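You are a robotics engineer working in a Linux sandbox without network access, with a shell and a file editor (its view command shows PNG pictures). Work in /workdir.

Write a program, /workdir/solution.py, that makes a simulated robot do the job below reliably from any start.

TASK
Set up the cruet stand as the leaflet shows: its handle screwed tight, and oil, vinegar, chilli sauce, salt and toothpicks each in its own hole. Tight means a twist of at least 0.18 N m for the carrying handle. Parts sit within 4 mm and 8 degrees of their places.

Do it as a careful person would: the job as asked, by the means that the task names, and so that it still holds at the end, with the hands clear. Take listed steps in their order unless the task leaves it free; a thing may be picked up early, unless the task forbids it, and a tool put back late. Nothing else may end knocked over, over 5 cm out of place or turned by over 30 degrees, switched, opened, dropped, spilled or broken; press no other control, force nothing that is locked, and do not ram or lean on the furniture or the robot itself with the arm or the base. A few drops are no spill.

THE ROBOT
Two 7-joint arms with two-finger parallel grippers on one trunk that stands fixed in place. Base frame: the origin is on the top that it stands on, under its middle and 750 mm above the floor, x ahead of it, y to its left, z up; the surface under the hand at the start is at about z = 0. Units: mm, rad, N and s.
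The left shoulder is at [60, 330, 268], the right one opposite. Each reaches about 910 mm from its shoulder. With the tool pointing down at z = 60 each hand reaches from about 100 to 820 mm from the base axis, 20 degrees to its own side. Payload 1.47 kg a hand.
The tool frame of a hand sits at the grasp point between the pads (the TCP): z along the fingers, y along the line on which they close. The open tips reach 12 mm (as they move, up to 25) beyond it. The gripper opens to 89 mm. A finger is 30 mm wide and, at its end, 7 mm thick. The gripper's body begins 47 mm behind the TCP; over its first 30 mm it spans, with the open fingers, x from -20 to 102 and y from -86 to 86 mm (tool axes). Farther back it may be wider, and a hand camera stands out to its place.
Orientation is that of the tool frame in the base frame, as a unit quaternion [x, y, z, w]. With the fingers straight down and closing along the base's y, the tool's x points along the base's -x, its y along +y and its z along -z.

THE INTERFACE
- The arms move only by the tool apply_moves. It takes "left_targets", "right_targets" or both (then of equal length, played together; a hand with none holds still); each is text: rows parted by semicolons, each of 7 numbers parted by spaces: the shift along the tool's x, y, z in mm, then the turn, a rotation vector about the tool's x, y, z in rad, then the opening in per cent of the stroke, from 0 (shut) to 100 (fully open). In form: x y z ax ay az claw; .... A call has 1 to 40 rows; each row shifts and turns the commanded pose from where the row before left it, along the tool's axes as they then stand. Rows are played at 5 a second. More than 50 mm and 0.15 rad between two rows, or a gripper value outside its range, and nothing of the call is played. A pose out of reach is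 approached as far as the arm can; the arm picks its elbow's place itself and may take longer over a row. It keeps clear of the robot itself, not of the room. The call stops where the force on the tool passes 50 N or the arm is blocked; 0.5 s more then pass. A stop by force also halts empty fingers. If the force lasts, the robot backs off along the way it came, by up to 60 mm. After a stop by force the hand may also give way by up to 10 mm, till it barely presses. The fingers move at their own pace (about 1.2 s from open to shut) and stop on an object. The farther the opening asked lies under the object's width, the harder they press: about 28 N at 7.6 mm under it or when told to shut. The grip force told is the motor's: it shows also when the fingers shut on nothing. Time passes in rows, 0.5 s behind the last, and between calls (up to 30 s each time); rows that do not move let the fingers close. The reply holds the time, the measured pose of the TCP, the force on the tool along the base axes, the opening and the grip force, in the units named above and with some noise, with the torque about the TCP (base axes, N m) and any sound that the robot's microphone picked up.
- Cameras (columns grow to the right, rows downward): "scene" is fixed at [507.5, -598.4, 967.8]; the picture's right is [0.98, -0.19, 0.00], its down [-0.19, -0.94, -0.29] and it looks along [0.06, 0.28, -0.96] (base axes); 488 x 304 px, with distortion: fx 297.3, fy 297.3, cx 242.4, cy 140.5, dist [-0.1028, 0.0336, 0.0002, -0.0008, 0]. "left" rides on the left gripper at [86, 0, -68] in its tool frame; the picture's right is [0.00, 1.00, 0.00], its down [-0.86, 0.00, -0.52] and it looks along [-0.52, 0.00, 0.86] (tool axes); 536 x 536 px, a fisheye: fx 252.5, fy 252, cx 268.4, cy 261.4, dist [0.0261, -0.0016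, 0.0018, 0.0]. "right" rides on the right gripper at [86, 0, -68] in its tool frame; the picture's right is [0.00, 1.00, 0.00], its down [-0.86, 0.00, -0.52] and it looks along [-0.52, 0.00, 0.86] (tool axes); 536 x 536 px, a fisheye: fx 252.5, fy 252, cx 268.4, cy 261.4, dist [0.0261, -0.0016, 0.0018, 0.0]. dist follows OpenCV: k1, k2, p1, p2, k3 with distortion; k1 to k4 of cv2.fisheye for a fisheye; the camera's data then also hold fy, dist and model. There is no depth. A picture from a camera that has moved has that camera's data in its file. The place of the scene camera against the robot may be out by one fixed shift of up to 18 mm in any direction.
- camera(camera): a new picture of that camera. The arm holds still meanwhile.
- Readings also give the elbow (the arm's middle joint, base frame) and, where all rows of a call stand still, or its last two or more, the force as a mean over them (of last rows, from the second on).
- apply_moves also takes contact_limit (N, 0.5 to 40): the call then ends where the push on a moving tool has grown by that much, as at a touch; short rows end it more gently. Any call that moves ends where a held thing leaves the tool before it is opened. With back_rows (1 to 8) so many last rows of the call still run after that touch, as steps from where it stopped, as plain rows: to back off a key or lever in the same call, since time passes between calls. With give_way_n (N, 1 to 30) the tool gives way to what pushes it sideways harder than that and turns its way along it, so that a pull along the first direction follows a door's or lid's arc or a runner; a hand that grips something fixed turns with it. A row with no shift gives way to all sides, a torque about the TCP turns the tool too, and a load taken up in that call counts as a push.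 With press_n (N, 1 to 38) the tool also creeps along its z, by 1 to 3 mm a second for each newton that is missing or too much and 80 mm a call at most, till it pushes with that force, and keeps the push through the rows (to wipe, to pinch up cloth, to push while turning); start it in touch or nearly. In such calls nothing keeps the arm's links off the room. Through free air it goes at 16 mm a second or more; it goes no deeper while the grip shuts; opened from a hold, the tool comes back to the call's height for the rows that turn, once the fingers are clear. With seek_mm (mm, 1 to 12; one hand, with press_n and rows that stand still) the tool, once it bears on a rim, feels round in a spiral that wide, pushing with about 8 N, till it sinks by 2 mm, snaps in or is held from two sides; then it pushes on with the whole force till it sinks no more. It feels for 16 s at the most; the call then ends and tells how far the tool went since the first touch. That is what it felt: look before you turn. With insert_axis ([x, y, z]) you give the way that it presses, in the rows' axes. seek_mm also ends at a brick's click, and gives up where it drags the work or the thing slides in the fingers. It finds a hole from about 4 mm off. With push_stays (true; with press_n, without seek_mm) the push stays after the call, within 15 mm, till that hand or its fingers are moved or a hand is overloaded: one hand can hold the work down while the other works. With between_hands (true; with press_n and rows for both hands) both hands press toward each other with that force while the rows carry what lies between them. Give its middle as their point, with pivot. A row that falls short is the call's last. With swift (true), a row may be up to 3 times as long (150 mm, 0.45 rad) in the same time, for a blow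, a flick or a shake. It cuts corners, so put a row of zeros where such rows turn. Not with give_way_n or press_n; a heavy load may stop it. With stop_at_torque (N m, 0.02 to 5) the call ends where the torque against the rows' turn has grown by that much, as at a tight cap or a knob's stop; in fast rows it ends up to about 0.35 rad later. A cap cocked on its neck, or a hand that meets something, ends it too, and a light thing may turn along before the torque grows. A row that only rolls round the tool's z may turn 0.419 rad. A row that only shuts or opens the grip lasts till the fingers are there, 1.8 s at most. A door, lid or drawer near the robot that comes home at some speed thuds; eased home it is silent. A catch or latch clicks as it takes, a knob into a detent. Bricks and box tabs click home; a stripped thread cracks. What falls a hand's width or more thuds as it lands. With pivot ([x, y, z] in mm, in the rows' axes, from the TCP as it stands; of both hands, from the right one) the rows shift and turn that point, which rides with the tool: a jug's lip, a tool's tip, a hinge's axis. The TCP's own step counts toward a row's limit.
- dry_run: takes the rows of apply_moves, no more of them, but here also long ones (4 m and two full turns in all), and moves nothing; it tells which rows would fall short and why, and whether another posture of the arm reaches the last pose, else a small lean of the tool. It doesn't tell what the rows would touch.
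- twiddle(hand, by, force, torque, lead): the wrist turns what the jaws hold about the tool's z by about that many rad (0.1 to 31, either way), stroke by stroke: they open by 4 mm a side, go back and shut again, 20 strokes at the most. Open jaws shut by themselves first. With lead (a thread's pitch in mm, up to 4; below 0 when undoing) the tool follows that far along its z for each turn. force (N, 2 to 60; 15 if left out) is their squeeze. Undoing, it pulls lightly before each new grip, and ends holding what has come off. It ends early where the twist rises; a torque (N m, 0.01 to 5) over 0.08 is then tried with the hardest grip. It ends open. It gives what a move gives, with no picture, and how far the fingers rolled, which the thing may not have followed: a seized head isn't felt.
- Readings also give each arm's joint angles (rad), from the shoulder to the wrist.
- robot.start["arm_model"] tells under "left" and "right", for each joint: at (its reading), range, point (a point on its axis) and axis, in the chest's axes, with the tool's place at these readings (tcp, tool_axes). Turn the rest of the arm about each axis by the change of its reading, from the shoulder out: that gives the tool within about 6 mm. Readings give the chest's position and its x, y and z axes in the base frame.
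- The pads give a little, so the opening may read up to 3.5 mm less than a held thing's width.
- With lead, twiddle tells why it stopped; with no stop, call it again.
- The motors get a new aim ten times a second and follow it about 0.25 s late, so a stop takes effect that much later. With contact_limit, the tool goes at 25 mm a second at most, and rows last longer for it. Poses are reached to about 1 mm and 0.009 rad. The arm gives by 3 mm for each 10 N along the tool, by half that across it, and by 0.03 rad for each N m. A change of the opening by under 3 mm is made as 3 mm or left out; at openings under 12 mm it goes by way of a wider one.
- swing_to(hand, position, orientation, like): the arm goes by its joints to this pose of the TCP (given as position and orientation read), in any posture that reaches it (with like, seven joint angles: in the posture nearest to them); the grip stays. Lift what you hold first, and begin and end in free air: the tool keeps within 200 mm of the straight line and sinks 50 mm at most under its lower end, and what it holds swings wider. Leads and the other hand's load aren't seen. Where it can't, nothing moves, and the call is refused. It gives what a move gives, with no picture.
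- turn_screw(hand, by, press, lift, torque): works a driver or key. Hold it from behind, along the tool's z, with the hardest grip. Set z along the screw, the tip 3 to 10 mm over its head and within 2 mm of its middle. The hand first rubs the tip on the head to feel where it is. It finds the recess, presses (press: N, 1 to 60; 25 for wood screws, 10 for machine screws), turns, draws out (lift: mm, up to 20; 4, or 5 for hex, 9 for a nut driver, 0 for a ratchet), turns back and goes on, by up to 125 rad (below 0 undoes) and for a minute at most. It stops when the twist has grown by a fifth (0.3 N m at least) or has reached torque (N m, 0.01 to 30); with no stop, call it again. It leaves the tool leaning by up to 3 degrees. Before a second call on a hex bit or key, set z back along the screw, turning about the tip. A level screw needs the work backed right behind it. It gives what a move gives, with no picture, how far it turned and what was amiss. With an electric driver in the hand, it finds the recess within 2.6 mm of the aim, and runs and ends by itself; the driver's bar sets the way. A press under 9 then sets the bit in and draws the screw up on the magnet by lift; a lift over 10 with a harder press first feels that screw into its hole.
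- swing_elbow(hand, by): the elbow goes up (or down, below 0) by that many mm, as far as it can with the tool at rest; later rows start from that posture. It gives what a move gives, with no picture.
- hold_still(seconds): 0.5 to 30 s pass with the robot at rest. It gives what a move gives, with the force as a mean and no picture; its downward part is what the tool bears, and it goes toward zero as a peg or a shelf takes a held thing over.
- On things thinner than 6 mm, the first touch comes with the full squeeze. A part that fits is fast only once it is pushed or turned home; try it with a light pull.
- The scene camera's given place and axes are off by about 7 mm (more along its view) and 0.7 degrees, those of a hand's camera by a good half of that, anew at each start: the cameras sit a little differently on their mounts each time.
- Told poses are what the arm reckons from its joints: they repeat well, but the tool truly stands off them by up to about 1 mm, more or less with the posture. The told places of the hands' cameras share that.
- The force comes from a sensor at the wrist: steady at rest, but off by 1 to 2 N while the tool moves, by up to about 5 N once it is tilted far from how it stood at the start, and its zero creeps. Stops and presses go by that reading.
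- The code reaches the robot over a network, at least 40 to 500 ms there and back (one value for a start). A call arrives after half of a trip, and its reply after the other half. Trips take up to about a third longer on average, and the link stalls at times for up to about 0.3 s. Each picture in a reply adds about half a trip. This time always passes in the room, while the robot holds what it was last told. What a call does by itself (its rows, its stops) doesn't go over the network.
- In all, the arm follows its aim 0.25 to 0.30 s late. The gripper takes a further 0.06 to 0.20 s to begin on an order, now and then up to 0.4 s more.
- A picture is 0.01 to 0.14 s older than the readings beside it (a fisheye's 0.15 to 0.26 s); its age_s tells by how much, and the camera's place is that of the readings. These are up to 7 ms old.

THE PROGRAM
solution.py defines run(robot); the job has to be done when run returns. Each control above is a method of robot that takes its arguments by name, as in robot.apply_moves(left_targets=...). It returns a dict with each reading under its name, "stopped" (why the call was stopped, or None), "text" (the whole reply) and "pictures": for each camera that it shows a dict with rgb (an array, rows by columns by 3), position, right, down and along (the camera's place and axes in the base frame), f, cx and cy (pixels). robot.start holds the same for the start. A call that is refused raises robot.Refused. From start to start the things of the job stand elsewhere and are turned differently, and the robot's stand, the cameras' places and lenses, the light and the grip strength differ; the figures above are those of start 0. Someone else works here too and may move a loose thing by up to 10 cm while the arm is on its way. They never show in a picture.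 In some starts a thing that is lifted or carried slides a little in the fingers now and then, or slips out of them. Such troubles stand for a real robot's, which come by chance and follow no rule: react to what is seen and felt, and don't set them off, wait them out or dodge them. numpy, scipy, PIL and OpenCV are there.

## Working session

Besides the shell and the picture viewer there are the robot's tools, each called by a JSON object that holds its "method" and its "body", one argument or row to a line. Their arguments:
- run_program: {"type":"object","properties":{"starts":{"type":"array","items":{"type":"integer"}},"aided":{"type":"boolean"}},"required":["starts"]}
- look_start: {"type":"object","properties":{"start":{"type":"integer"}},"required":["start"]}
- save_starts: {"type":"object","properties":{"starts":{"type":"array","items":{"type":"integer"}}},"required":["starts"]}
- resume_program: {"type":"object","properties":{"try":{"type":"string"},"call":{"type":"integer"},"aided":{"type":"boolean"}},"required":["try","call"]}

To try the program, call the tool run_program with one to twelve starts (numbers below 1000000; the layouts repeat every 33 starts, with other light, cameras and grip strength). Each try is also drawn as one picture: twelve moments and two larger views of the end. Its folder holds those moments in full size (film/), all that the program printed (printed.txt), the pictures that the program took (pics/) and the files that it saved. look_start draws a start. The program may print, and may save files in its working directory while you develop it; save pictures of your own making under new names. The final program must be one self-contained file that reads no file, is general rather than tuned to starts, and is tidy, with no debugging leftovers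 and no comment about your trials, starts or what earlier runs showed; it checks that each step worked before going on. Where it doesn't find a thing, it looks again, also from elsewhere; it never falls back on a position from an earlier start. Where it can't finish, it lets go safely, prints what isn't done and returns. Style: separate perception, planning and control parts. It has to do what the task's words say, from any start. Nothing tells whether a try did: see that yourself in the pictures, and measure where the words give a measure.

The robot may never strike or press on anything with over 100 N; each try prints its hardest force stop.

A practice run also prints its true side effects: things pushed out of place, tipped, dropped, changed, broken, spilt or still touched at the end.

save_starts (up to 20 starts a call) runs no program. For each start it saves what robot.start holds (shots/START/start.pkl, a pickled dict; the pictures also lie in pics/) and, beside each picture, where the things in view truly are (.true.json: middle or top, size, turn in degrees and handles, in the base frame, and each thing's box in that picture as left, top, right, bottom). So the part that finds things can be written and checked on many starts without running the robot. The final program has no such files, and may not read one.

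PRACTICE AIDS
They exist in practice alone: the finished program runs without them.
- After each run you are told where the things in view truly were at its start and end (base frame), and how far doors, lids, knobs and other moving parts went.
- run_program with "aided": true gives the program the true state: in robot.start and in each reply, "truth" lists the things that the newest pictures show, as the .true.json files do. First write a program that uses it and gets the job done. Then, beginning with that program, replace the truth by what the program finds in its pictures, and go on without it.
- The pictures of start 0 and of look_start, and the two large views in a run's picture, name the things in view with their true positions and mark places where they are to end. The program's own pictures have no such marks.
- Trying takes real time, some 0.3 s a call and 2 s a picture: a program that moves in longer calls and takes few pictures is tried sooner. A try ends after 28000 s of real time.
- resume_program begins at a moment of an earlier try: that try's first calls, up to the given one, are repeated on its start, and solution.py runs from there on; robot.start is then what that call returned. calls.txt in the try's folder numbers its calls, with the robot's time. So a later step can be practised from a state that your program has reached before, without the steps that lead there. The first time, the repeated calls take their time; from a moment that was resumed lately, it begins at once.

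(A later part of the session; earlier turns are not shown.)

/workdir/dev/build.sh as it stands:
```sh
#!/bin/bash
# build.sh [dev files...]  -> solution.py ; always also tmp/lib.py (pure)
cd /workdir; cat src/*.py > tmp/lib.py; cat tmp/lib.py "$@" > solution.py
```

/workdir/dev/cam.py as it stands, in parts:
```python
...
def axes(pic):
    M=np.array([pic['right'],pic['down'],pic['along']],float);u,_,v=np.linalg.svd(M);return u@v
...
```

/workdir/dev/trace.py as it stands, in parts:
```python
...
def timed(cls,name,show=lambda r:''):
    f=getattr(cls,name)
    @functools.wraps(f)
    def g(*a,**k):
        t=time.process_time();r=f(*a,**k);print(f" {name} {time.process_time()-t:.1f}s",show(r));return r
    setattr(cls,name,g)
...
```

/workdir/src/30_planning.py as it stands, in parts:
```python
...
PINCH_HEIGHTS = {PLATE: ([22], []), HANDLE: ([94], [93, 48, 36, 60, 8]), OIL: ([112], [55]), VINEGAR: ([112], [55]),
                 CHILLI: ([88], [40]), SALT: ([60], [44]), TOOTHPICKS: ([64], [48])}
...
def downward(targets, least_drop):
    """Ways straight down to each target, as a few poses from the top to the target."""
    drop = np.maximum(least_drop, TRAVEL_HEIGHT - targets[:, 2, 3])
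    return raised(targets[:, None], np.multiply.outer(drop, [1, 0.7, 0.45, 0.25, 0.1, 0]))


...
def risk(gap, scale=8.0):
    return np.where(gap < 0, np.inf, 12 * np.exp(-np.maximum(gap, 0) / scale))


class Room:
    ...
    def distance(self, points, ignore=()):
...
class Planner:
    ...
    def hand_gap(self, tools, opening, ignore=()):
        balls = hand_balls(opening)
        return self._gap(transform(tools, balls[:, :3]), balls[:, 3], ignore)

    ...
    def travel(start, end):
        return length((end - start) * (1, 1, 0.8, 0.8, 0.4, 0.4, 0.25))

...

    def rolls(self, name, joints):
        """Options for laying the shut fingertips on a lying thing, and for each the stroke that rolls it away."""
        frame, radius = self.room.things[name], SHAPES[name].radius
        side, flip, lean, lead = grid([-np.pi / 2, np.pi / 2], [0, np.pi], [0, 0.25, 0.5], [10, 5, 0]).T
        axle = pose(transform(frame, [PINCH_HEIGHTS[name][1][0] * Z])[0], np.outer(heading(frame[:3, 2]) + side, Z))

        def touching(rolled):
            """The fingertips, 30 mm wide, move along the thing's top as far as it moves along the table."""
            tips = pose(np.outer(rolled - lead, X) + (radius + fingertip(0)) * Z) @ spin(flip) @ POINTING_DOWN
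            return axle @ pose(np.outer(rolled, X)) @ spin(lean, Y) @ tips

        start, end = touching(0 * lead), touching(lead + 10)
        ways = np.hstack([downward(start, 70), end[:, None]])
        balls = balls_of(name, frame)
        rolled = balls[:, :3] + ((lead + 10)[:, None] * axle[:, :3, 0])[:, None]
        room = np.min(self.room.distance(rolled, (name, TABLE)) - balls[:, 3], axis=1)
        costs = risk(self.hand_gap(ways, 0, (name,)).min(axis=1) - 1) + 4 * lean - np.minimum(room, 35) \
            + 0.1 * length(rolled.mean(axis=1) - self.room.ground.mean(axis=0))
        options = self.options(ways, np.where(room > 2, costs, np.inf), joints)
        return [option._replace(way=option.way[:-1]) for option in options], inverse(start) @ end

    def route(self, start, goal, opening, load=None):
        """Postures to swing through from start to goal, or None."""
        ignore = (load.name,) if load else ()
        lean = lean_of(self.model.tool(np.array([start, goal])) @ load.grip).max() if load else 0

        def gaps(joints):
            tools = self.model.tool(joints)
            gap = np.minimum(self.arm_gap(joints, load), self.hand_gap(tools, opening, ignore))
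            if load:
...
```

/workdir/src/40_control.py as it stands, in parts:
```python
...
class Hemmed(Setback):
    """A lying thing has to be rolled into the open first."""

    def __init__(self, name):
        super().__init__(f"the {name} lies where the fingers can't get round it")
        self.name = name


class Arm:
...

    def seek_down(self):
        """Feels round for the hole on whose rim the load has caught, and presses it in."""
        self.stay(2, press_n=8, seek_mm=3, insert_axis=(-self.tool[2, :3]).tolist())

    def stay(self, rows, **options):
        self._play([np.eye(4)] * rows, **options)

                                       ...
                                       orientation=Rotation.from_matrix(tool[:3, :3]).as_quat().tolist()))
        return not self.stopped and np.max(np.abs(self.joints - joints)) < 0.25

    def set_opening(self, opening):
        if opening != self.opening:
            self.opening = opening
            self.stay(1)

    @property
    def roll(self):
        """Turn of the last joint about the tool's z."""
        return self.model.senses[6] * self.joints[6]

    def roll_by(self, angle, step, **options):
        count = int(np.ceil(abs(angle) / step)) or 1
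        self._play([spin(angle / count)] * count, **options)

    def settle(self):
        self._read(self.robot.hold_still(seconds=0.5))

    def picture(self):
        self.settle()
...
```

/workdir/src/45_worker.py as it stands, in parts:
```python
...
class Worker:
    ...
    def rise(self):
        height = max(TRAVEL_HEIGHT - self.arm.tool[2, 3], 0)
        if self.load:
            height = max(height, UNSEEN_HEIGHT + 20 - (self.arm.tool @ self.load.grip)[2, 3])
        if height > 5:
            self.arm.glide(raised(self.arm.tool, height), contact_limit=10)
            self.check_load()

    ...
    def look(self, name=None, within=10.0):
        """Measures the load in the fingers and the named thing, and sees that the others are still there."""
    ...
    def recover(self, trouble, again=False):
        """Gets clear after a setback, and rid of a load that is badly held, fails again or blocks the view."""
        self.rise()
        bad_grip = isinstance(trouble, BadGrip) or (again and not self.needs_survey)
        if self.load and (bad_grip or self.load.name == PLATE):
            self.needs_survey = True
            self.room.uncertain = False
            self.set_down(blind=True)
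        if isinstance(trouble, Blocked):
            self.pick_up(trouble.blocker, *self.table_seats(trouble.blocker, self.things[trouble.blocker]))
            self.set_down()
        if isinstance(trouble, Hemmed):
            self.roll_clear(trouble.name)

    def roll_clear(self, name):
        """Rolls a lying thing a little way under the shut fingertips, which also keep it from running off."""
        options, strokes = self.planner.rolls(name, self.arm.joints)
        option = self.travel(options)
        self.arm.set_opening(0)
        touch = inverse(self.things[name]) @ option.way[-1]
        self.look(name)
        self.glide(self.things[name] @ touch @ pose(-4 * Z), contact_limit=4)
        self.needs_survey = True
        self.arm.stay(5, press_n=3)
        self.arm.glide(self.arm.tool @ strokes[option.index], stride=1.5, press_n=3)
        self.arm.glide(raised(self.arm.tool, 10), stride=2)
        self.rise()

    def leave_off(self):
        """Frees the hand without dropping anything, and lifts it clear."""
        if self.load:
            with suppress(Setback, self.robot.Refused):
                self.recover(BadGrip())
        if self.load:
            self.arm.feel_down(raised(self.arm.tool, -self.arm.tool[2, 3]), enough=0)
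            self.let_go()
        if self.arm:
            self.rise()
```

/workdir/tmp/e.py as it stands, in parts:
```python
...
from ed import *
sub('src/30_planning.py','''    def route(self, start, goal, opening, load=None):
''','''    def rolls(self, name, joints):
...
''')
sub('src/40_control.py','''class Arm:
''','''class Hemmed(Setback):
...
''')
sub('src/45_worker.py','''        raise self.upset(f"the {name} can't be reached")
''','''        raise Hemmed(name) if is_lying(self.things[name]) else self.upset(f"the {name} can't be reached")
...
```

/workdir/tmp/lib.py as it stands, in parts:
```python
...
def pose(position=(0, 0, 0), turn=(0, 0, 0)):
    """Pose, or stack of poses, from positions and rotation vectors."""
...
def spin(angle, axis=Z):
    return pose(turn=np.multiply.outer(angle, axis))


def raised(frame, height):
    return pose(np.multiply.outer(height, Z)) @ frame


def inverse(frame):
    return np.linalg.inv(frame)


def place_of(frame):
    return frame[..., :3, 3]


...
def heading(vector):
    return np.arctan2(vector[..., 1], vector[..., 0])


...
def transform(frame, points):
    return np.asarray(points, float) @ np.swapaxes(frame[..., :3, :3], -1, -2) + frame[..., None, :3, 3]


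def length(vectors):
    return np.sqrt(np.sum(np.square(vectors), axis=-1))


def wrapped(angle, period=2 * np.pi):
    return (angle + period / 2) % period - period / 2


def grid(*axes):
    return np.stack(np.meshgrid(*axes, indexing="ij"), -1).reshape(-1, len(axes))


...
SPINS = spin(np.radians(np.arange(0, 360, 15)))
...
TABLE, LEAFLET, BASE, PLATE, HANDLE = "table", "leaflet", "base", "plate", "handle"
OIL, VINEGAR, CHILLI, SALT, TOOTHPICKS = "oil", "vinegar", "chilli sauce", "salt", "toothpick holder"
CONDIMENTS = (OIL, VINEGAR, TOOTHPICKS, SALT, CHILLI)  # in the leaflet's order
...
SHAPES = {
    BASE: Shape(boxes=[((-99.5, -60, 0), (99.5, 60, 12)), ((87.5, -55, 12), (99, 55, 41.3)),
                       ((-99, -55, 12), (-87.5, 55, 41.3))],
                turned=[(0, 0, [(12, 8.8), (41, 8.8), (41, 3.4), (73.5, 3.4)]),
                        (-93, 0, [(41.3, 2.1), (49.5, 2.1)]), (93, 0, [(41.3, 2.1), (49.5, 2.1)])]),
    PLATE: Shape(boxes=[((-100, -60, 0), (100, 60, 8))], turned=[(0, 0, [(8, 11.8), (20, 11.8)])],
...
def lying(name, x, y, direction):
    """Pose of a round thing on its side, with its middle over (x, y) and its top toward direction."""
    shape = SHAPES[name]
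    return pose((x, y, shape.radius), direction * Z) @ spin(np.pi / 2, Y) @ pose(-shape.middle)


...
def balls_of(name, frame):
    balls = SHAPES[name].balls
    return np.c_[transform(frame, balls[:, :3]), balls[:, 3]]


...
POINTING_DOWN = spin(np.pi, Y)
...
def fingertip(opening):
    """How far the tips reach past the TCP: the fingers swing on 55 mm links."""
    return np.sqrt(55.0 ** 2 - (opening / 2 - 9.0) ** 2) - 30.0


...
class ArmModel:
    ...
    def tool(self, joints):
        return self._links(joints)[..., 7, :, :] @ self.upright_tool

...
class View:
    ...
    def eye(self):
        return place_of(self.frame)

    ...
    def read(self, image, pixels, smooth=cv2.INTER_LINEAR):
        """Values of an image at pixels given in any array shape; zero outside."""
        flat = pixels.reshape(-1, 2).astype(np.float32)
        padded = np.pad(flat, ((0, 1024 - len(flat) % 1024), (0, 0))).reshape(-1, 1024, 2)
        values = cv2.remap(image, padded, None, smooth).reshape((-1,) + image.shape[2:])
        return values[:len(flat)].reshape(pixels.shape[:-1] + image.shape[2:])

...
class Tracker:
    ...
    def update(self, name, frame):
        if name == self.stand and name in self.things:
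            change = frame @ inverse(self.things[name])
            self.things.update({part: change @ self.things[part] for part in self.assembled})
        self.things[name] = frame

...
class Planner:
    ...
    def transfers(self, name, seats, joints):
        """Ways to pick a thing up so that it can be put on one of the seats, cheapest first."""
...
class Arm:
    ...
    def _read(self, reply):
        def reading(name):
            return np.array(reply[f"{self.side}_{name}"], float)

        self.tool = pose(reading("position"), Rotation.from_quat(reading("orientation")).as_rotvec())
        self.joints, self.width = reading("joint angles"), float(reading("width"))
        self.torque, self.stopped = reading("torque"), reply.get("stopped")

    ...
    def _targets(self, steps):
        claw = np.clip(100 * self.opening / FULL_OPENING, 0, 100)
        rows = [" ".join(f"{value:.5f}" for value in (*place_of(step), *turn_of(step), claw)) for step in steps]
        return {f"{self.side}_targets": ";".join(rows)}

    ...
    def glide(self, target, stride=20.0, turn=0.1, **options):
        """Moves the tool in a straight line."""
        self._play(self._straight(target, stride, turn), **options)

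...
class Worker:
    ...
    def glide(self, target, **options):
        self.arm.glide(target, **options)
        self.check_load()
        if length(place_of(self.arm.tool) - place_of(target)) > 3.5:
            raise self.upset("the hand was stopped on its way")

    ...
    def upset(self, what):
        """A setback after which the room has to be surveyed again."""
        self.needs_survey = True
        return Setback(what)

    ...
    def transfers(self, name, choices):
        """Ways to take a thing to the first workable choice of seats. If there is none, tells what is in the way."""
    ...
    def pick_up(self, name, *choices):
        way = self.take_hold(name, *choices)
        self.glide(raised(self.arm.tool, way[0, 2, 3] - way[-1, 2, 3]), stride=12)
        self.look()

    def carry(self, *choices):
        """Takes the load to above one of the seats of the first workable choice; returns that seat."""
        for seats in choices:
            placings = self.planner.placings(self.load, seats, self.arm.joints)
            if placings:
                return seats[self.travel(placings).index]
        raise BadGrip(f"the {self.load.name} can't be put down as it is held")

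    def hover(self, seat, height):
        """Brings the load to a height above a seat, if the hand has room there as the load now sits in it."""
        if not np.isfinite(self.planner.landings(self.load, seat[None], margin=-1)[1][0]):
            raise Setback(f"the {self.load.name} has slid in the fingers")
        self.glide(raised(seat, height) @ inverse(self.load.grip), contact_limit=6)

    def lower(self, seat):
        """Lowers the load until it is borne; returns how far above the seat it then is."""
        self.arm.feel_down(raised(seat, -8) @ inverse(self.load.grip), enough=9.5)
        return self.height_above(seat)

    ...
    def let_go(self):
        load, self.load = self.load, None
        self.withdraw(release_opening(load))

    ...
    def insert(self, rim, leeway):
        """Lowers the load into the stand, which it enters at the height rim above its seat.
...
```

View /workdir/runs/038_start357/film.png

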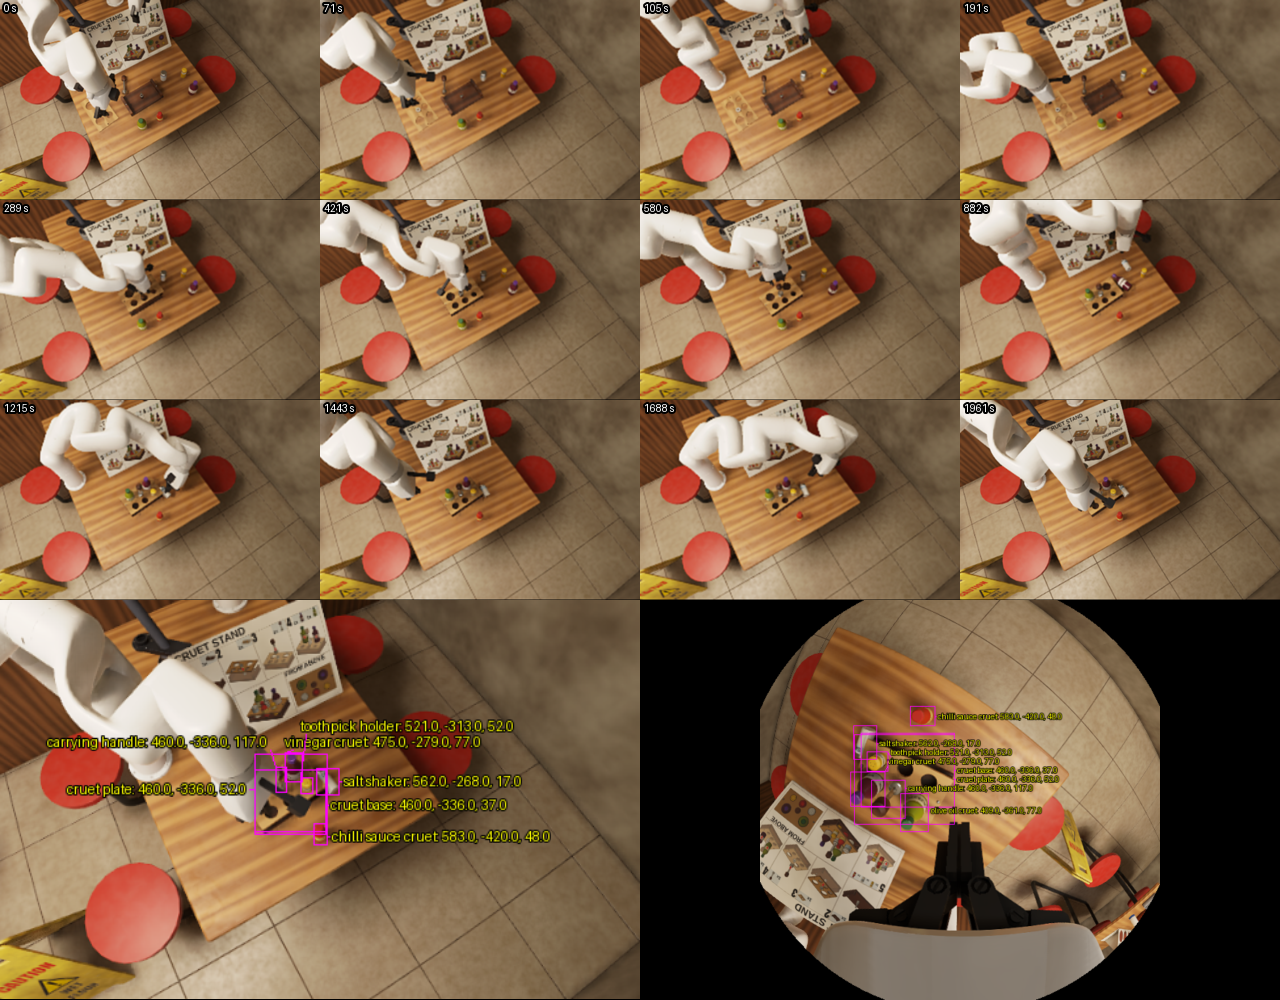

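```bash
cd /workdir && sed -n 540,548p runs/038_start357/calls.txt; grep -n "fit.* salt" runs/038_start357/log.txt | tail -22 | cut -c1-170; grep -n "def fingertip" -A8 src/10_models.py; grep -n "def hand_balls" -A25 src/10_models.py; grep -n "SALT" src/10_models.py
```

```text
540 1206.8 s swing_to
541 1207.0 s dry_run
542 1208.3 s hold_still
543 1208.6 s camera
544 1214.8 s apply_moves
545 1216.6 s apply_moves
546 1222.6 s apply_moves
547 1224.4 s apply_moves
548 1231.3 s apply_moves
716: fit444 salt: [ 339.8 -177.6   66.8] yaw 40.7 lean 90.1 moved [ 0.1  0.1 -0.3] sup 0.35/420 err [-202.   109.8   49.8] truetilt 90
717: fit445 salt: [ 314.4 -174.2   32.3] yaw 32.4 lean 86.4 moved [-1.3 -0.5 -2.5] sup 0.31/418 err [-224.3  109.    17.6] truetilt 90
718: fit446 salt: [ 368.1 -156.5   69.1] yaw 49.2 lean 92.4 moved [-0.3 -0.1  0.5] sup 0.38/426 err [-177.4  134.7   50.6] truetilt 90
719: fit447 salt: [ 349.9 -127.6   97.3] yaw 42.9 lean 116.8 moved [-0.6  0.5 -0. ] sup 0.42/407 err [-195.6  158.3   64.1] truetilt 90
742: fit450 salt: [ 346.2 -157.3   -0.1] yaw -0.0 lean 0.0 moved [-0.7  1.  -0.1] sup 0.30/722 err [-222.8  106.7   18.8] truetilt 90
743: fit451 salt: [ 318.8 -137.     1.6] yaw -23.3 lean 0.5 moved [-0.6  0.1  0.1] sup 0.33/373 err [-250.   127.1   20.5] truetilt 90
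744: fit452 salt: [ 322.9 -177.8   -0. ] yaw -0.0 lean 0.0 moved [-1.5  0.5 -0. ] sup 0.34/712 err [-246.1   86.2   18.9] truetilt 90
745: fit453 salt: [ 310.4 -184.9   -1.2] yaw 3.1 lean 0.4 moved [-0.5  0.1 -0.2] sup 0.36/685 err [-258.4   79.    17.7] truetilt 90
746: fit454 salt: [ 563.8 -264.    -0.4] yaw -0.0 lean 0.0 moved [-0.6 -0.6 -0.4] sup 0.35/961 err [-5.2  0.  18.5] truetilt 90
747: fit455 salt: [ 561.5 -243.8    1.3] yaw -0.0 lean 0.4 moved [ 0.5 -0.4 -0.1] sup 0.32/986 err [-7.7 20.4 20.2] truetilt 90
748: fit456 salt: [ 326.2 -155.8   17.2] yaw 25.9 lean 90.0 moved [-0.9 -1.7  0.1] sup 0.30/601 err [-210.5  123.9    0.2] truetilt 90
749: fit457 salt: [ 306.  -177.1   16.7] yaw 45.8 lean 90.4 moved [ 0.1  0.6 -0. ] sup 0.48/366 err [-237.9  112.6   -0.6] truetilt 90
750: fit458 salt: [ 587.6 -293.    16.6] yaw 123.3 lean 90.0 moved [-1.5  0.3 -0.5] sup 0.66/789 err [-1.1  1.  -0.4] truetilt 90
761: fit459 salt: [ 587.7 -293.2   16.7] yaw 124.2 lean 90.0 moved [-0.4 -0.4  0. ] sup 0.86/90 err [-1.5  0.5 -0.3] truetilt 90
783: fit463 salt: [ 587.2 -292.2   16.5] yaw 125.8 lean 90.0 moved [-1.3  0.3 -0.1] sup 0.70/291 err [-1.8  0.9 -0.5] truetilt 90
794: fit464 salt: [ 587.2 -292.7   16.6] yaw 126.4 lean 90.0 moved [-0.3 -0.7  0.1] sup 0.82/90 err [-2.1  0.2 -0.4] truetilt 90
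816: fit468 salt: [ 586.5 -292.1   16.4] yaw 130.4 lean 90.0 moved [-2.7 -1.  -0.2] sup 0.61/282 err [-1.8  0.2 -0.6] truetilt 90
827: fit469 salt: [ 586.9 -291.6   16.5] yaw 131.9 lean 90.0 moved [-0.3 -0.1  0. ] sup 0.82/90 err [-2.1  0.1 -0.6] truetilt 90
849: fit473 salt: [ 588.  -291.5   16.4] yaw 134.3 lean 90.0 moved [ 0.1 -1.  -0. ] sup 0.55/281 err [-0.   2.1 -0.6] truetilt 90
850: fit474 salt: [ 589.7 -290.1   16.3] yaw 142.1 lean 90.3 moved [-0.6  0.  -0.1] sup 0.74/273 err [-1.7 -0.1 -0.9] truetilt 90
861: fit475 salt: [ 588.8 -290.7   16.4] yaw 141.3 lean 90.3 moved [-0.5 -0.2  0.1] sup 0.83/84 err [-2.2 -0.3 -0.8] truetilt 90
883: fit479 salt: [ 589.1 -289.5   16.3] yaw 142.2 lean 90.3 moved [-0.1  0.9 -0.1] sup 0.65/274 err [-1.3  0.6 -0.9] truetilt 90
250:def fingertip(opening):
251-    """How far the tips reach past the TCP: the fingers swing on 55 mm links."""
252-    return np.sqrt(55.0 ** 2 - (opening / 2 - 9.0) ** 2) - 30.0
253-
254-
255-def hand_balls(opening):
256-    """Balls that fill the gripper, its camera and its fingers, in the tool frame."""
257-    pad, tip = opening / 2, fingertip(opening)
258-    finger = [beads((-12, pad + 3.5, tip - 3.7), (12, pad + 3.5, tip - 3.7), 4, 6),
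255:def hand_balls(opening):
256-    """Balls that fill the gripper, its camera and its fingers, in the tool frame."""
257-    pad, tip = opening / 2, fingertip(opening)
258-    finger = [beads((-12, pad + 3.5, tip - 3.7), (12, pad + 3.5, tip - 3.7), 4, 6),
259-              beads((0, pad + 13, tip - 48), (0, pad + 36, tip - 72), 13, 12)]
260-    finger += [beads((-10, pad + 6.5, tip - back), (10, pad + 6.5, tip - back), 6.5, 10) for back in (13, 22, 31, 40)]
261-    finger = np.vstack(finger)
262-    return np.vstack([finger, finger * (1, -1, 1, 1),
263-                      beads((-10, -41, -59), (-10, 41, -59), 13, 14), beads((17, -41, -59), (17, 41, -59), 13, 14),
264-                      beads((3, -28, -85), (3, 28, -85), 28, 19), beads((3, -22, -115), (3, 22, -115), 33, 22),
265-                      beads((0, -14, -145), (0, 14, -145), 37, 28), beads((0, -15, -170), (0, 15, -170), 40, 30),
266-                      beads((-45, 0, -92), (-45, 0, -110), 21, 18), beads((45, 0, -116), (68, 0, -100), 11, 12),
267-                      [(90, 0, -83, 24)]])
268-
269-
270-class ArmModel:
271-    """Joints and bulk of one arm; all methods take stacks of postures."""
272-
273-    # (link, start, end, radius), from the shoulder of the right arm when it stands straight up.
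274-    CAPSULES = [(0, (0, 0, -268), (0, 0, 0), 50), (2, (0, 78, 0), (0, 78, 120), 52), (2, (0, 40, 135), (0, 0, 135), 50),
275-                (3, (0, 0, 175), (0, 0, 230), 46), (3, (52, 25, 293), (52, -20, 293), 48),
276-                (4, (52, -62, 293), (-25, -45, 380), 46), (4, (-25, -10, 380), (-25, 0, 490), 47),
277-                (5, (-25, -20, 530), (-25, -65, 580), 34), (5, (-25, -62, 610), (-25, -62, 640), 38),
278-                (6, (-25, 10, 635), (-101, 0, 625), 48), (6, (-101, 0, 660), (-101, 0, 700), 42)]
279-
280-    def __init__(self, start, side):
189:OIL, VINEGAR, CHILLI, SALT, TOOTHPICKS = "oil", "vinegar", "chilli sauce", "salt", "toothpick holder"
190:CONDIMENTS = (OIL, VINEGAR, TOOTHPICKS, SALT, CHILLI)  # in the leaflet's order
193:HOLES = {OIL: (-52, 24, 23.7), VINEGAR: (52, 24, 23.7), SALT: (-56, -32, 18.2),
218:    SALT: Shape(turned=[(0, 0, [(1.8, 16.9), (40, 17.1), (58, 17), (66, 17), (70, 12)])]),
```

```bash
cd /workdir && cat > dev/e10.py <<'EOF'

np.set_printoptions(precision=1, suppress=True, linewidth=200)
def run(robot):
    arm=Arm(robot,'right');arm.opening=0
    def go(steps,**o):
        r=robot.apply_moves(**arm._targets(steps),**o);arm._read(r)
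        s=[t for t in r['truth'] if 'salt' in t['name']]
        print(r['right_position'],r['right_ft_force'],s and (s[0]['centre'],s[0]['yaw']))
        return r
    print(arm.tool)
    r=go([np.eye(4)]*5,press_n=3)
    from PIL import Image
    x=arm.tool[:3,0];sg=1 if x[2]<0 else -1
    for i in range(10):
        r=go([pose((sg*1.0,0,0))]*2,press_n=3)
        if i in(0,4,9): Image.fromarray(np.asarray(robot.camera(camera='right')['pictures']['right']['rgb'])).save(f'c{i}.png')
EOF
dev/build.sh dev/e10.py
```

```text
(no output)
```

{"method": "resume_program", "body": {
  "try": "038_start357",
  "call": 544,
  "aided": true
}}

```text
start 357: the program ran to its end; ended at 1230 s after 14 calls; force stops 0; side effects: none; picture: runs/039_start357/film.png
truly, at the start (base frame, mm): cruet base middle [462.0, -334.0, 37.0], turned 48.0 degrees; cruet plate middle [260.0, -462.0, 10.0], turned 143.0 degrees; olive oil cruet middle [510.0, -481.0, 63.0], turned 172.0 degrees; vinegar cruet middle [715.0, -229.0, 63.0], turned 126.0 degrees; chilli sauce cruet middle [583.0, -420.0, 48.0], turned -180.0 degrees; salt shaker middle [544.0, -188.0, 35.0], turned 3.0 degrees; toothpick holder middle [648.0, -145.0, 38.0], turned 49.0 degrees; carrying handle middle [344.0, -286.0, 14.0], turned -159.0 degrees; leaflet middle [322.0, -44.0, 133.0], turned 46.0 degrees
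truly, at the end (base frame, mm): cruet base middle [460.0, -336.0, 37.0], turned 51.0 degrees; cruet plate middle [461.0, -335.0, 52.0], turned 51.0 degrees; olive oil cruet middle [409.0, -360.0, 77.0], turned 149.0 degrees; vinegar cruet middle [474.0, -279.0, 77.0], turned 25.0 degrees; chilli sauce cruet middle [583.0, -420.0, 48.0], turned -180.0 degrees; salt shaker middle [649.0, -204.0, 17.0], turned 74.0 degrees; toothpick holder middle [520.0, -312.0, 52.0], turned 109.0 degrees; carrying handle middle [460.0, -336.0, 117.0], turned -164.0 degrees; leaflet middle [322.0, -44.0, 133.0], turned 46.0 degrees
[[   0.5    0.8   -0.3  589.4]
 [   0.7   -0.6   -0.4 -268.3]
 [  -0.5   -0.    -0.9   61.2]
 [   0.     0.     0.     1. ]]
[586.8, -271.2, 54.2] [0.2, 0.2, -0.6] ([649.0, -204.0, 17.0], 74.0)
[587.1, -271.2, 50.8] [0.2, 0.0, -0.6] ([649.0, -204.0, 17.0], 74.0)
[587.0, -270.9, 47.2] [0.1, 0.4, -1.0] ([649.0, -204.0, 17.0], 74.0)
[588.4, -270.7, 43.4] [0.1, 0.4, -0.8] ([649.0, -204.0, 17.0], 74.0)
[588.1, -270.7, 39.8] [0.1, 0.2, -0.8] ([649.0, -204.0, 17.0], 74.0)
[588.7, -270.6, 36.5] [0.1, 0.1, -0.6] ([649.0, -204.0, 17.0], 74.0)
[588.4, -270.7, 32.9] [0.2, 0.2, -0.6] ([649.0, -204.0, 17.0], 74.0)
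[587.9, -269.9, 29.3] [0.2, -0.1, -0.7] ([649.0, -204.0, 17.0], 74.0)
[588.2, -269.8, 29.0] [-3.1, -0.3, 5.9] ([649.0, -204.0, 17.0], 74.0)
[589.9, -269.4, 29.0] [-4.8, -1.5, 8.0] ([649.0, -204.0, 17.0], 74.0)
[591.5, -268.2, 29.0] [-4.1, -2.9, 7.8] ([649.0, -204.0, 17.0], 74.0)
```

```bash
cd /workdir && cat > dev/e10.py <<'EOF'

np.set_printoptions(precision=1, suppress=True, linewidth=200)
def run(robot):
    arm=Arm(robot,'right');arm.opening=0
    S={}
    def go(steps,show=True,**o):
        r=robot.apply_moves(**arm._targets(steps),**o);arm._read(r)
        s=[t for t in r['truth'] if 'salt' in t['name']]
        if s: S.update(s[0])
        if show: print(r['right_position'],r['right_ft_force'],s and (s[0]['centre'],s[0]['yaw']))
        return r
    arm.glide(raised(arm.tool,60));go([np.eye(4)])
    for lean in(0.25,0.5):
        a=np.radians(S['yaw']);f=lying(SALT,*S['centre'][:2],a)
        h=heading(f[:3,2]);h=min((h+np.pi/2,h-np.pi/2),key=lambda v:abs(wrapped(v-0.9)))
        axle=pose(transform(f,[35*Z])[0],h*Z)
        def touching(rolled,lead=10):
            return axle@pose(rolled*X)@spin(lean,Y)@pose((rolled-lead)*X+(17+fingertip(0))*Z)@spin(np.pi)@POINTING_DOWN
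        print('lean',lean,'heading',h)
        arm.glide(raised(touching(0),40));arm.glide(touching(0)@pose(-4*Z),contact_limit=4)
        go([np.eye(4)]*5,press_n=3)
        step=inverse(touching(0))@touching(1)
        for i in range(7): go([step]*3,press_n=3)
        go([pose(-2*Z)]*5)
        arm.glide(raised(arm.tool,40));go([np.eye(4)])
EOF
dev/build.sh dev/e10.py
```

```text
(no output)
```

{"method": "resume_program", "body": {
  "try": "038_start357",
  "call": 544,
  "aided": true
}}

```text
start 357: the program ran to its end; ended at 1254 s after 28 calls; force stops 0; side effects: none; picture: runs/040_start357/film.png
truly, at the start (base frame, mm): cruet base middle [462.0, -334.0, 37.0], turned 48.0 degrees; cruet plate middle [260.0, -462.0, 10.0], turned 143.0 degrees; olive oil cruet middle [510.0, -481.0, 63.0], turned 172.0 degrees; vinegar cruet middle [715.0, -229.0, 63.0], turned 126.0 degrees; chilli sauce cruet middle [583.0, -420.0, 48.0], turned -180.0 degrees; salt shaker middle [544.0, -188.0, 35.0], turned 3.0 degrees; toothpick holder middle [648.0, -145.0, 38.0], turned 49.0 degrees; carrying handle middle [344.0, -286.0, 14.0], turned -159.0 degrees; leaflet middle [322.0, -44.0, 133.0], turned 46.0 degrees
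truly, at the end (base frame, mm): cruet base middle [460.0, -336.0, 37.0], turned 51.0 degrees; cruet plate middle [461.0, -335.0, 52.0], turned 51.0 degrees; olive oil cruet middle [409.0, -360.0, 77.0], turned 149.0 degrees; vinegar cruet middle [474.0, -279.0, 77.0], turned 25.0 degrees; chilli sauce cruet middle [583.0, -420.0, 48.0], turned -180.0 degrees; salt shaker middle [690.0, -217.0, 17.0], turned 74.0 degrees; toothpick holder middle [520.0, -312.0, 52.0], turned 109.0 degrees; carrying handle middle [460.0, -336.0, 117.0], turned -164.0 degrees; leaflet middle [322.0, -44.0, 133.0], turned 46.0 degrees
[589.2, -268.3, 120.8] [-0.1, 0.1, -0.9] ([649.0, -204.0, 17.0], 74.0)
lean 0.25 heading -0.27925268031909267
[650.0, -204.4, 61.4] [-0.5, 0.7, 3.9] ([649.0, -203.0, 17.0], 74.0)
[655.5, -205.8, 61.0] [-0.6, 0.5, 3.9] ([654.0, -206.0, 17.0], 74.0)
[661.1, -207.9, 61.1] [-1.3, 0.7, 4.3] ([660.0, -208.0, 17.0], 74.0)
[667.5, -209.0, 61.0] [-1.4, 0.4, 4.1] ([666.0, -210.0, 17.0], 74.0)
[673.0, -211.0, 61.1] [-1.3, 0.5, 5.4] ([671.0, -212.0, 17.0], 74.0)
[678.8, -212.4, 61.0] [-1.6, 0.8, 4.4] ([677.0, -213.0, 17.0], 74.0)
[685.4, -214.4, 60.9] [-2.0, 0.8, 5.8] ([684.0, -215.0, 17.0], 74.0)
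[691.1, -215.9, 61.0] [-1.4, 0.7, 4.2] ([689.0, -217.0, 17.0], 74.0)
[692.4, -217.0, 67.3] [0.1, 0.3, -0.8] ([690.0, -217.0, 17.0], 74.0)
[692.4, -217.5, 107.3] [0.2, 0.2, -0.5] ([690.0, -217.0, 17.0], 74.0)
lean 0.5 heading -0.27925268031909267
[690.1, -218.6, 95.9] [0.1, 0.2, -0.9] ([690.0, -217.0, 17.0], 74.0)
[693.8, -219.7, 90.5] [-0.2, 0.0, -0.8] ([690.0, -217.0, 17.0], 74.0)
[693.8, -220.7, 88.1] [-0.1, 0.2, -0.8] ([690.0, -217.0, 17.0], 74.0)
[694.9, -221.5, 85.2] [0.3, 0.1, -0.8] ([690.0, -217.0, 17.0], 74.0)
[694.8, -221.5, 83.6] [0.1, 0.2, -0.7] ([690.0, -217.0, 17.0], 74.0)
[695.3, -222.9, 81.5] [0.0, 0.4, -0.8] ([690.0, -217.0, 17.0], 74.0)
[695.8, -222.9, 79.6] [0.3, 0.2, -0.8] ([690.0, -217.0, 17.0], 74.0)
[695.7, -224.3, 77.5] [0.3, 0.2, -0.9] ([690.0, -217.0, 17.0], 74.0)
[695.8, -224.7, 81.0] [0.2, 0.2, -1.0] ([690.0, -217.0, 17.0], 74.0)
[694.2, -225.1, 110.4] [0.2, 0.2, -0.9] ([690.0, -217.0, 17.0], 74.0)
```

```bash
cd /workdir && python - <<'EOF'
import re
p='src/30_planning.py';s=open(p).read()
a=s.index("    def rolls(self");b=s.index("    def route(self")
s=s[:a]+'''    def drags(self, name, joints):
        """Options for laying the lowest edge of the shut fingertips on a lying thing, and the shifts that free it."""
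        frame, radius = self.room.things[name], SHAPES[name].radius
        side, quarter, lean, behind = grid([-1, 1], range(4), [0, 0.25, 0.5, 0.7], [0.35, 0.15, 0]).T
        axle = pose(transform(frame, [PINCH_HEIGHTS[name][1][0] * Z])[0]) @ spin(heading(frame[:3, 2]) + side * np.pi / 2)
        edge = pose(np.outer(np.where(quarter % 2, -7, -15), X) + fingertip(0) * Z)
        touches = axle @ spin(-behind, Y) @ pose(radius * Z) @ spin(behind + lean, Y) @ edge \\
            @ spin(quarter * np.pi / 2) @ POINTING_DOWN
        shifts = radius * (0.9 + 2 * behind[:, None]) * axle[:, :3, 0]
        ways = np.hstack([downward(touches, 70), (pose(shifts) @ touches)[:, None]])
        balls = balls_of(name, frame)
        moved = balls[:, :3] + shifts[:, None]
        room = np.min(self.room.distance(moved, (name, TABLE)) - balls[:, 3], axis=1)
        costs = risk(self.hand_gap(ways, 0, (name,)).min(axis=1) - 1) + 4 * lean - np.minimum(room, 35) \\
            + 0.1 * length(moved.mean(axis=1) - self.room.ground.mean(axis=0))
        options = self.options(ways, np.where(room > 2, costs, np.inf), joints)
        return [option._replace(way=option.way[:-1]) for option in options], shifts

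'''+s[b:]
open(p,'w').write(s)
p='src/45_worker.py';s=open(p).read()
a=s.index("    def roll_clear(self");b=s.index("    def leave_off(self")
s=s[:a]+'''    def drag_clear(self, name):
        """Draws a lying thing a little way under the shut fingertips, which also keep it from rolling off."""
        options, shifts = self.planner.drags(name, self.arm.joints)
        option = self.travel(options)
        self.arm.set_opening(0)
        touch = inverse(self.things[name]) @ option.way[-1]
        self.look(name)
        self.glide(raised(self.things[name] @ touch, 2), contact_limit=4)
        self.needs_survey = True
        self.arm.stay(5, press_n=3, insert_axis=self.arm.down)
        self.arm.glide(pose(shifts[option.index]) @ self.arm.tool, stride=1.2, press_n=3, insert_axis=self.arm.down)
        self.arm.glide(raised(self.arm.tool, 10), stride=2)
        self.rise()

'''+s[b:]
s=s.replace("self.roll_clear(","self.drag_clear(")
open(p,'w').write(s)
p='src/40_control.py';s=open(p).read()
s=s.replace("insert_axis=(-self.tool[2, :3]).tolist())","insert_axis=self.down)")
s=s.replace('''    def seek_down(self):''','''    @property
    def down(self):
        """Straight down, in the tool's axes."""
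        return (-self.tool[2, :3]).tolist()

    def seek_down(self):''')
s=s.replace("A lying thing has to be rolled into the open first.","A lying thing has to be drawn into the open first.")
open(p,'w').write(s)
EOF
sed -i "s/'rolls'/'drags'/" dev/res.py
cat > dev/e10.py <<'EOF'

np.set_printoptions(precision=1, suppress=True, linewidth=200)
def run(robot):
    arm=Arm(robot,'right');arm.opening=0
    S={}
    def go(steps,show=True,**o):
        r=robot.apply_moves(**arm._targets(steps),**o);arm._read(r)
        s=[t for t in r['truth'] if 'salt' in t['name']]
        if s: S.update(s[0])
        if show: print(r['right_position'],r['right_ft_force'],s and (s[0]['centre'],s[0]['yaw']))
        return r
    arm.glide(raised(arm.tool,60));go([np.eye(4)])
    for lean,quarter,behind in((0.5,2,0.15),(0.5,2,0)):
        a=np.radians(S['yaw']);f=lying(SALT,*S['centre'][:2],a)
        h=heading(f[:3,2]);h=min((h+np.pi/2,h-np.pi/2),key=lambda v:abs(wrapped(v-0.9)))
        axle=pose(transform(f,[44*Z])[0],h*Z)
        touch=axle@spin(-behind,Y)@pose(17*Z)@spin(behind+lean,Y)@pose(-(7 if quarter%2 else 15)*X+fingertip(0)*Z)@spin(quarter*np.pi/2)@POINTING_DOWN
        print('lean',lean,'heading',h,place_of(touch))
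        arm.glide(raised(touch,40));arm.glide(raised(touch,2),contact_limit=4)
        go([np.eye(4)]*5,press_n=3,insert_axis=arm.down)
        step=inverse(touch)@pose(1.2*axle[:3,0])@touch
        for i in range(5): go([step]*3,press_n=3,insert_axis=arm.down)
        arm.glide(raised(arm.tool,40),stride=4);go([np.eye(4)])
EOF
dev/build.sh dev/e10.py
```

```text
(no output)
```

{"method": "resume_program", "body": {
  "try": "038_start357",
  "call": 544,
  "aided": true
}}

```text
start 357: the program ran to its end; ended at 1247 s after 22 calls; force stops 0; side effects: none; picture: runs/041_start357/film.png
truly, at the start (base frame, mm): cruet base middle [462.0, -334.0, 37.0], turned 48.0 degrees; cruet plate middle [260.0, -462.0, 10.0], turned 143.0 degrees; olive oil cruet middle [510.0, -481.0, 63.0], turned 172.0 degrees; vinegar cruet middle [715.0, -229.0, 63.0], turned 126.0 degrees; chilli sauce cruet middle [583.0, -420.0, 48.0], turned -180.0 degrees; salt shaker middle [544.0, -188.0, 35.0], turned 3.0 degrees; toothpick holder middle [648.0, -145.0, 38.0], turned 49.0 degrees; carrying handle middle [344.0, -286.0, 14.0], turned -159.0 degrees; leaflet middle [322.0, -44.0, 133.0], turned 46.0 degrees
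truly, at the end (base frame, mm): cruet base middle [460.0, -336.0, 37.0], turned 51.0 degrees; cruet plate middle [461.0, -335.0, 52.0], turned 51.0 degrees; olive oil cruet middle [409.0, -360.0, 77.0], turned 149.0 degrees; vinegar cruet middle [474.0, -279.0, 77.0], turned 25.0 degrees; chilli sauce cruet middle [583.0, -420.0, 48.0], turned -180.0 degrees; salt shaker middle [662.0, -198.0, 17.0], turned 74.0 degrees; toothpick holder middle [520.0, -312.0, 52.0], turned 109.0 degrees; carrying handle middle [460.0, -336.0, 117.0], turned -164.0 degrees; leaflet middle [322.0, -44.0, 133.0], turned 46.0 degrees
[589.2, -268.3, 120.8] [0.1, 0.1, -0.8] ([649.0, -204.0, 17.0], 74.0)
lean 0.5 heading -0.27925268031909267 [ 647.3 -195.1   62.4]
[647.9, -194.7, 62.4] [0.2, 0.5, 2.7] ([652.0, -195.0, 17.0], 74.0)
[650.8, -195.3, 62.3] [-1.2, 0.5, 3.1] ([655.0, -195.0, 17.0], 74.0)
[654.7, -196.4, 62.4] [-1.3, 0.2, 3.0] ([659.0, -196.0, 17.0], 74.0)
[656.0, -197.3, 62.3] [-0.9, 0.6, 2.8] ([660.0, -197.0, 17.0], 74.0)
[656.0, -198.6, 62.5] [-0.3, 0.8, 2.7] ([660.0, -198.0, 17.0], 74.0)
[656.4, -199.1, 62.5] [-0.5, 1.1, 2.9] ([661.0, -198.0, 17.0], 74.0)
[655.9, -199.7, 71.7] [0.1, 0.2, -0.9] ([661.0, -198.0, 17.0], 74.0)
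lean 0.5 heading -0.27925268031909267 [ 661.8 -189.8   62.6]
[655.7, -197.8, 65.8] [0.0, 0.1, -0.7] ([661.0, -198.0, 17.0], 74.0)
[656.6, -198.6, 62.5] [0.5, 0.5, 0.5] ([661.0, -198.0, 17.0], 74.0)
[656.8, -198.5, 62.4] [-1.0, 0.4, 3.1] ([661.0, -198.0, 17.0], 74.0)
[657.0, -198.8, 62.4] [-0.7, 1.1, 3.2] ([661.0, -198.0, 17.0], 74.0)
[657.1, -199.7, 62.5] [-1.1, 0.9, 3.2] ([662.0, -199.0, 17.0], 74.0)
[657.1, -199.8, 62.5] [-0.9, 1.1, 3.2] ([662.0, -199.0, 17.0], 74.0)
[655.9, -201.6, 70.9] [0.0, 0.3, -1.1] ([662.0, -198.0, 17.0], 74.0)
```

```bash
cd /workdir && cat dev/drops.py; sed -n 185,248p src/10_models.py; grep -n "def lying" -A8 src/10_models.py; grep -n "def before_leaflet" -A6 src/*.py
```

```text
# ---------------- dev: practice drops in mid-carry ----------------
_swing=Worker.swing;DROP={}
def swing(self,posture):
    if 'rng' not in DROP:
        DROP['rng']=np.random.default_rng(int(time.time()));DROP['names']=list(DROP['rng'].choice(list(SEATS),3,replace=False))
    if self.load and self.load.name in DROP['names'] and not self.room.uncertain and length(place_of(self.arm.model.tool(posture)-self.things[BASE])[:2])<120:
        DROP['names'].remove(self.load.name)
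        self.arm.swing(self.arm.joints+DROP['rng'].uniform(.25,1)*(posture-self.arm.joints))
        print('DROP',self.load.name,place_of(self.arm.tool@self.load.grip))
        self.arm.set_opening(release_opening(self.load));self.arm.settle();self.arm.set_opening(0);self.check_load()
    return _swing(self,posture)
Worker.swing=swing
        return np.c_[sheet, np.full((len(sheet), 2), radius)]


TABLE, LEAFLET, BASE, PLATE, HANDLE = "table", "leaflet", "base", "plate", "handle"
OIL, VINEGAR, CHILLI, SALT, TOOTHPICKS = "oil", "vinegar", "chilli sauce", "salt", "toothpick holder"
CONDIMENTS = (OIL, VINEGAR, TOOTHPICKS, SALT, CHILLI)  # in the leaflet's order

# The leaflet's plan: where each condiment's hole lies in the plate, and its radius.
HOLES = {OIL: (-52, 24, 23.7), VINEGAR: (52, 24, 23.7), SALT: (-56, -32, 18.2),
         CHILLI: (0, -36, 17.7), TOOTHPICKS: (56, -32, 15.3)}
FLOOR_TOP, WALL_TOP, STUD_TOP = 14.0, 42.0, 74.0
PLATE_THICKNESS, BOSS_TOP = 8.0, 20.0
LEAFLET_LEAN = 0.5

# Where each part belongs: the plate on the base, and all others on the plate.
SEATS = {PLATE: pose(WALL_TOP * Z) @ SPINS[::12], HANDLE: pose(BOSS_TOP * Z) @ SPINS} \
    | {name: pose((*HOLES[name][:2], FLOOR_TOP - WALL_TOP)) @ SPINS for name in CONDIMENTS}

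CRUET = Shape(turned=[(0, 0, [(1.5, 22.2), (38, 22.5), (69.3, 22.5), (98, 9), (108.5, 9), (108.5, 10.8),
                              (123.8, 10.8)])])
SHAPES = {
    BASE: Shape(boxes=[((-99.5, -60, 0), (99.5, 60, 12)), ((87.5, -55, 12), (99, 55, 41.3)),
                       ((-99, -55, 12), (-87.5, 55, 41.3))],
                turned=[(0, 0, [(12, 8.8), (41, 8.8), (41, 3.4), (73.5, 3.4)]),
                        (-93, 0, [(41.3, 2.1), (49.5, 2.1)]), (93, 0, [(41.3, 2.1), (49.5, 2.1)])]),
    PLATE: Shape(boxes=[((-100, -60, 0), (100, 60, 8))], turned=[(0, 0, [(8, 11.8), (20, 11.8)])],
                 bores=[(*hole, 8) for hole in HOLES.values()] + [(-93, 0, 3.7, 8), (93, 0, 3.7, 8), (0, 0, 5.3, 20)]),
    HANDLE: Shape(turned=[(0, 0, [(0, 13.8), (16.3, 13.8), (16.3, 4.6), (75, 4.6), (81.5, 13.7), (104, 13.7),
                                  (110, 7)])]),
    OIL: CRUET,
    VINEGAR: CRUET,
    CHILLI: Shape(turned=[(0, 0, [(1.7, 16.3), (28.9, 16.6), (52.7, 16.6), (74.7, 9), (82.5, 9), (82.5, 10.8),
                                  (93.6, 10.8)])]),
    SALT: Shape(turned=[(0, 0, [(1.8, 16.9), (40, 17.1), (58, 17), (66, 17), (70, 12)])]),
    TOOTHPICKS: Shape(turned=[(0, 0, [(1.7, 14), (46, 14.2), (62, 14.2), (72, 14), (76.2, 9)])]),
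    LEAFLET: Shape(boxes=[((-210, 0, -5), (210, 299, 0)), ((-150, 40, -110), (150, 170, 0))]),
}


def lying(name, x, y, direction):
    """Pose of a round thing on its side, with its middle over (x, y) and its top toward direction."""
    shape = SHAPES[name]
    return pose((x, y, shape.radius), direction * Z) @ spin(np.pi / 2, Y) @ pose(-shape.middle)


def middle_of(name, frame):
    return transform(frame, [SHAPES[name].middle])[..., 0, :]


def balls_of(name, frame):
    balls = SHAPES[name].balls
    return np.c_[transform(frame, balls[:, :3]), balls[:, 3]]


def shift(name, before, after):
    """How far the farthest part of a thing has moved between two poses."""
    points = SHAPES[name].balls[:, :3]
    return length(transform(after, points) - transform(before, points)).max()


FULL_OPENING = 89.0
POINTING_DOWN = spin(np.pi, Y)
CAMERA_MOUNT = pose((86, 0, -68), -0.5435 * Y)

224:def lying(name, x, y, direction):
225-    """Pose of a round thing on its side, with its middle over (x, y) and its top toward direction."""
226-    shape = SHAPES[name]
227-    return pose((x, y, shape.radius), direction * Z) @ spin(np.pi / 2, Y) @ pose(-shape.middle)
228-
229-
230-def middle_of(name, frame):
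231-    return transform(frame, [SHAPES[name].middle])[..., 0, :]
232-
src/24_detect.py:136:    def before_leaflet(self, along, ahead):
src/24_detect.py-137-        """Places on the table, measured from the middle of the leaflet's lower edge."""
src/24_detect.py-138-        leaflet = self.things[LEAFLET]
src/24_detect.py-139-        foot = pose(place_of(leaflet) * (1, 1, 0), heading(leaflet[:3, 0]) * Z)
src/24_detect.py-140-        return transform(foot, grid(along, np.negative(ahead), [0]))
src/24_detect.py-141-
src/24_detect.py-142-    def update(self, name, frame):
```

```bash
cd /workdir && cat > dev/hem.py <<'EOF'

# ---------------- dev: lay condiments against the stand or the leaflet first ----------------
HEM={}
def hem(w,name,rng):
    base=w.things[BASE];r=SHAPES[name].radius;lf=w.things[LEAFLET]
    foot=pose(place_of(lf)*(1,1,0),heading(lf[:3,0])*Z)
    walls=[base@spin(k*np.pi/2)@pose(((100,60)[k%2],rng.uniform(-1,1)*(20,50)[k%2],0)) for k in rng.permutation(4)]
    walls.insert(rng.integers(0,4),foot@spin(-np.pi/2)@pose((0,rng.uniform(-150,150),0)))
    for wall in walls:
        wall[2,3]=0
        for gap in(30,45):
            c=transform(wall,[(r+gap,0,0)])[0];h=heading(wall[:3,0])
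            seats=np.vstack([lying(name,c[0],c[1],h+s*np.pi/2)@SPINS for s in(1,-1)])
            b=balls_of(name,seats[0]);rm=(w.room.distance(b[:,:3],(name,TABLE))-b[:,3]).min()
            if rm<15: continue
            push=[wall@pose((2*r+gap+8,0,r*.7))@spin(l,Y)@pose(fingertip(0)*Z)@spin(q*np.pi/2)@POINTING_DOWN@pose((0,0,0)) for l in(.3,.6) for q in(1,3)]
            push=pose(8*wall[:3,0])@np.array(push);ways=np.hstack([downward(push,70),(pose(-(gap+12)*wall[:3,0])@push)[:,None]])
            opts=w.planner.options(ways,risk(w.planner.hand_gap(ways,0,(name,)).min(axis=1)),w.arm.joints)
            if not opts or not w.planner.transfers(name,seats,w.arm.joints): continue
            w.pick_up(name,seats);seat=w.carry(seats)
            for _ in range(2): w.look();w.hover(seat,15)
            w.lower(seat);w.let_go();w.things[name]=seat
            o=w.travel([o._replace(way=o.way[:-1]) for o in opts]);w.arm.set_opening(0)
            w.arm.glide(o.way[-1],contact_limit=4);w.arm.glide(ways[o.index,-1],stride=1.2,contact_limit=2)
            w.arm.glide(pose(8*wall[:3,0])@w.arm.tool,stride=2);w.rise()
            print('HEM',name,np.round(transform(inverse(base),[TRUTH[name]['centre']])[0]),'wall at',np.round(place_of(inverse(base)@wall)))
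            raise w.upset('hemmed on purpose')
_fit_part=fit_part
def fit_part(worker,name):
    if 'rng' not in HEM:
        HEM['rng']=np.random.default_rng(int(time.time()));HEM['names']=list(HEM['rng'].choice(CONDIMENTS,2,replace=False))
    if name in HEM['names'] and not worker.load:
        HEM['names'].remove(name);hem(worker,name,HEM['rng'])
    _fit_part(worker,name)
timed(Planner,'drags',lambda r:[(round(float(t.cost),1),np.unravel_index(t.index,(2,4,4,3))) for t in r[0][:1]])
EOF
dev/build.sh dev/trace.py dev/hem.py; python -c "import solution" && echo ok; awk 'length>120{print FILENAME": "FNR}' src/*
```

```text
ok
src/30_planning.py: 249
```

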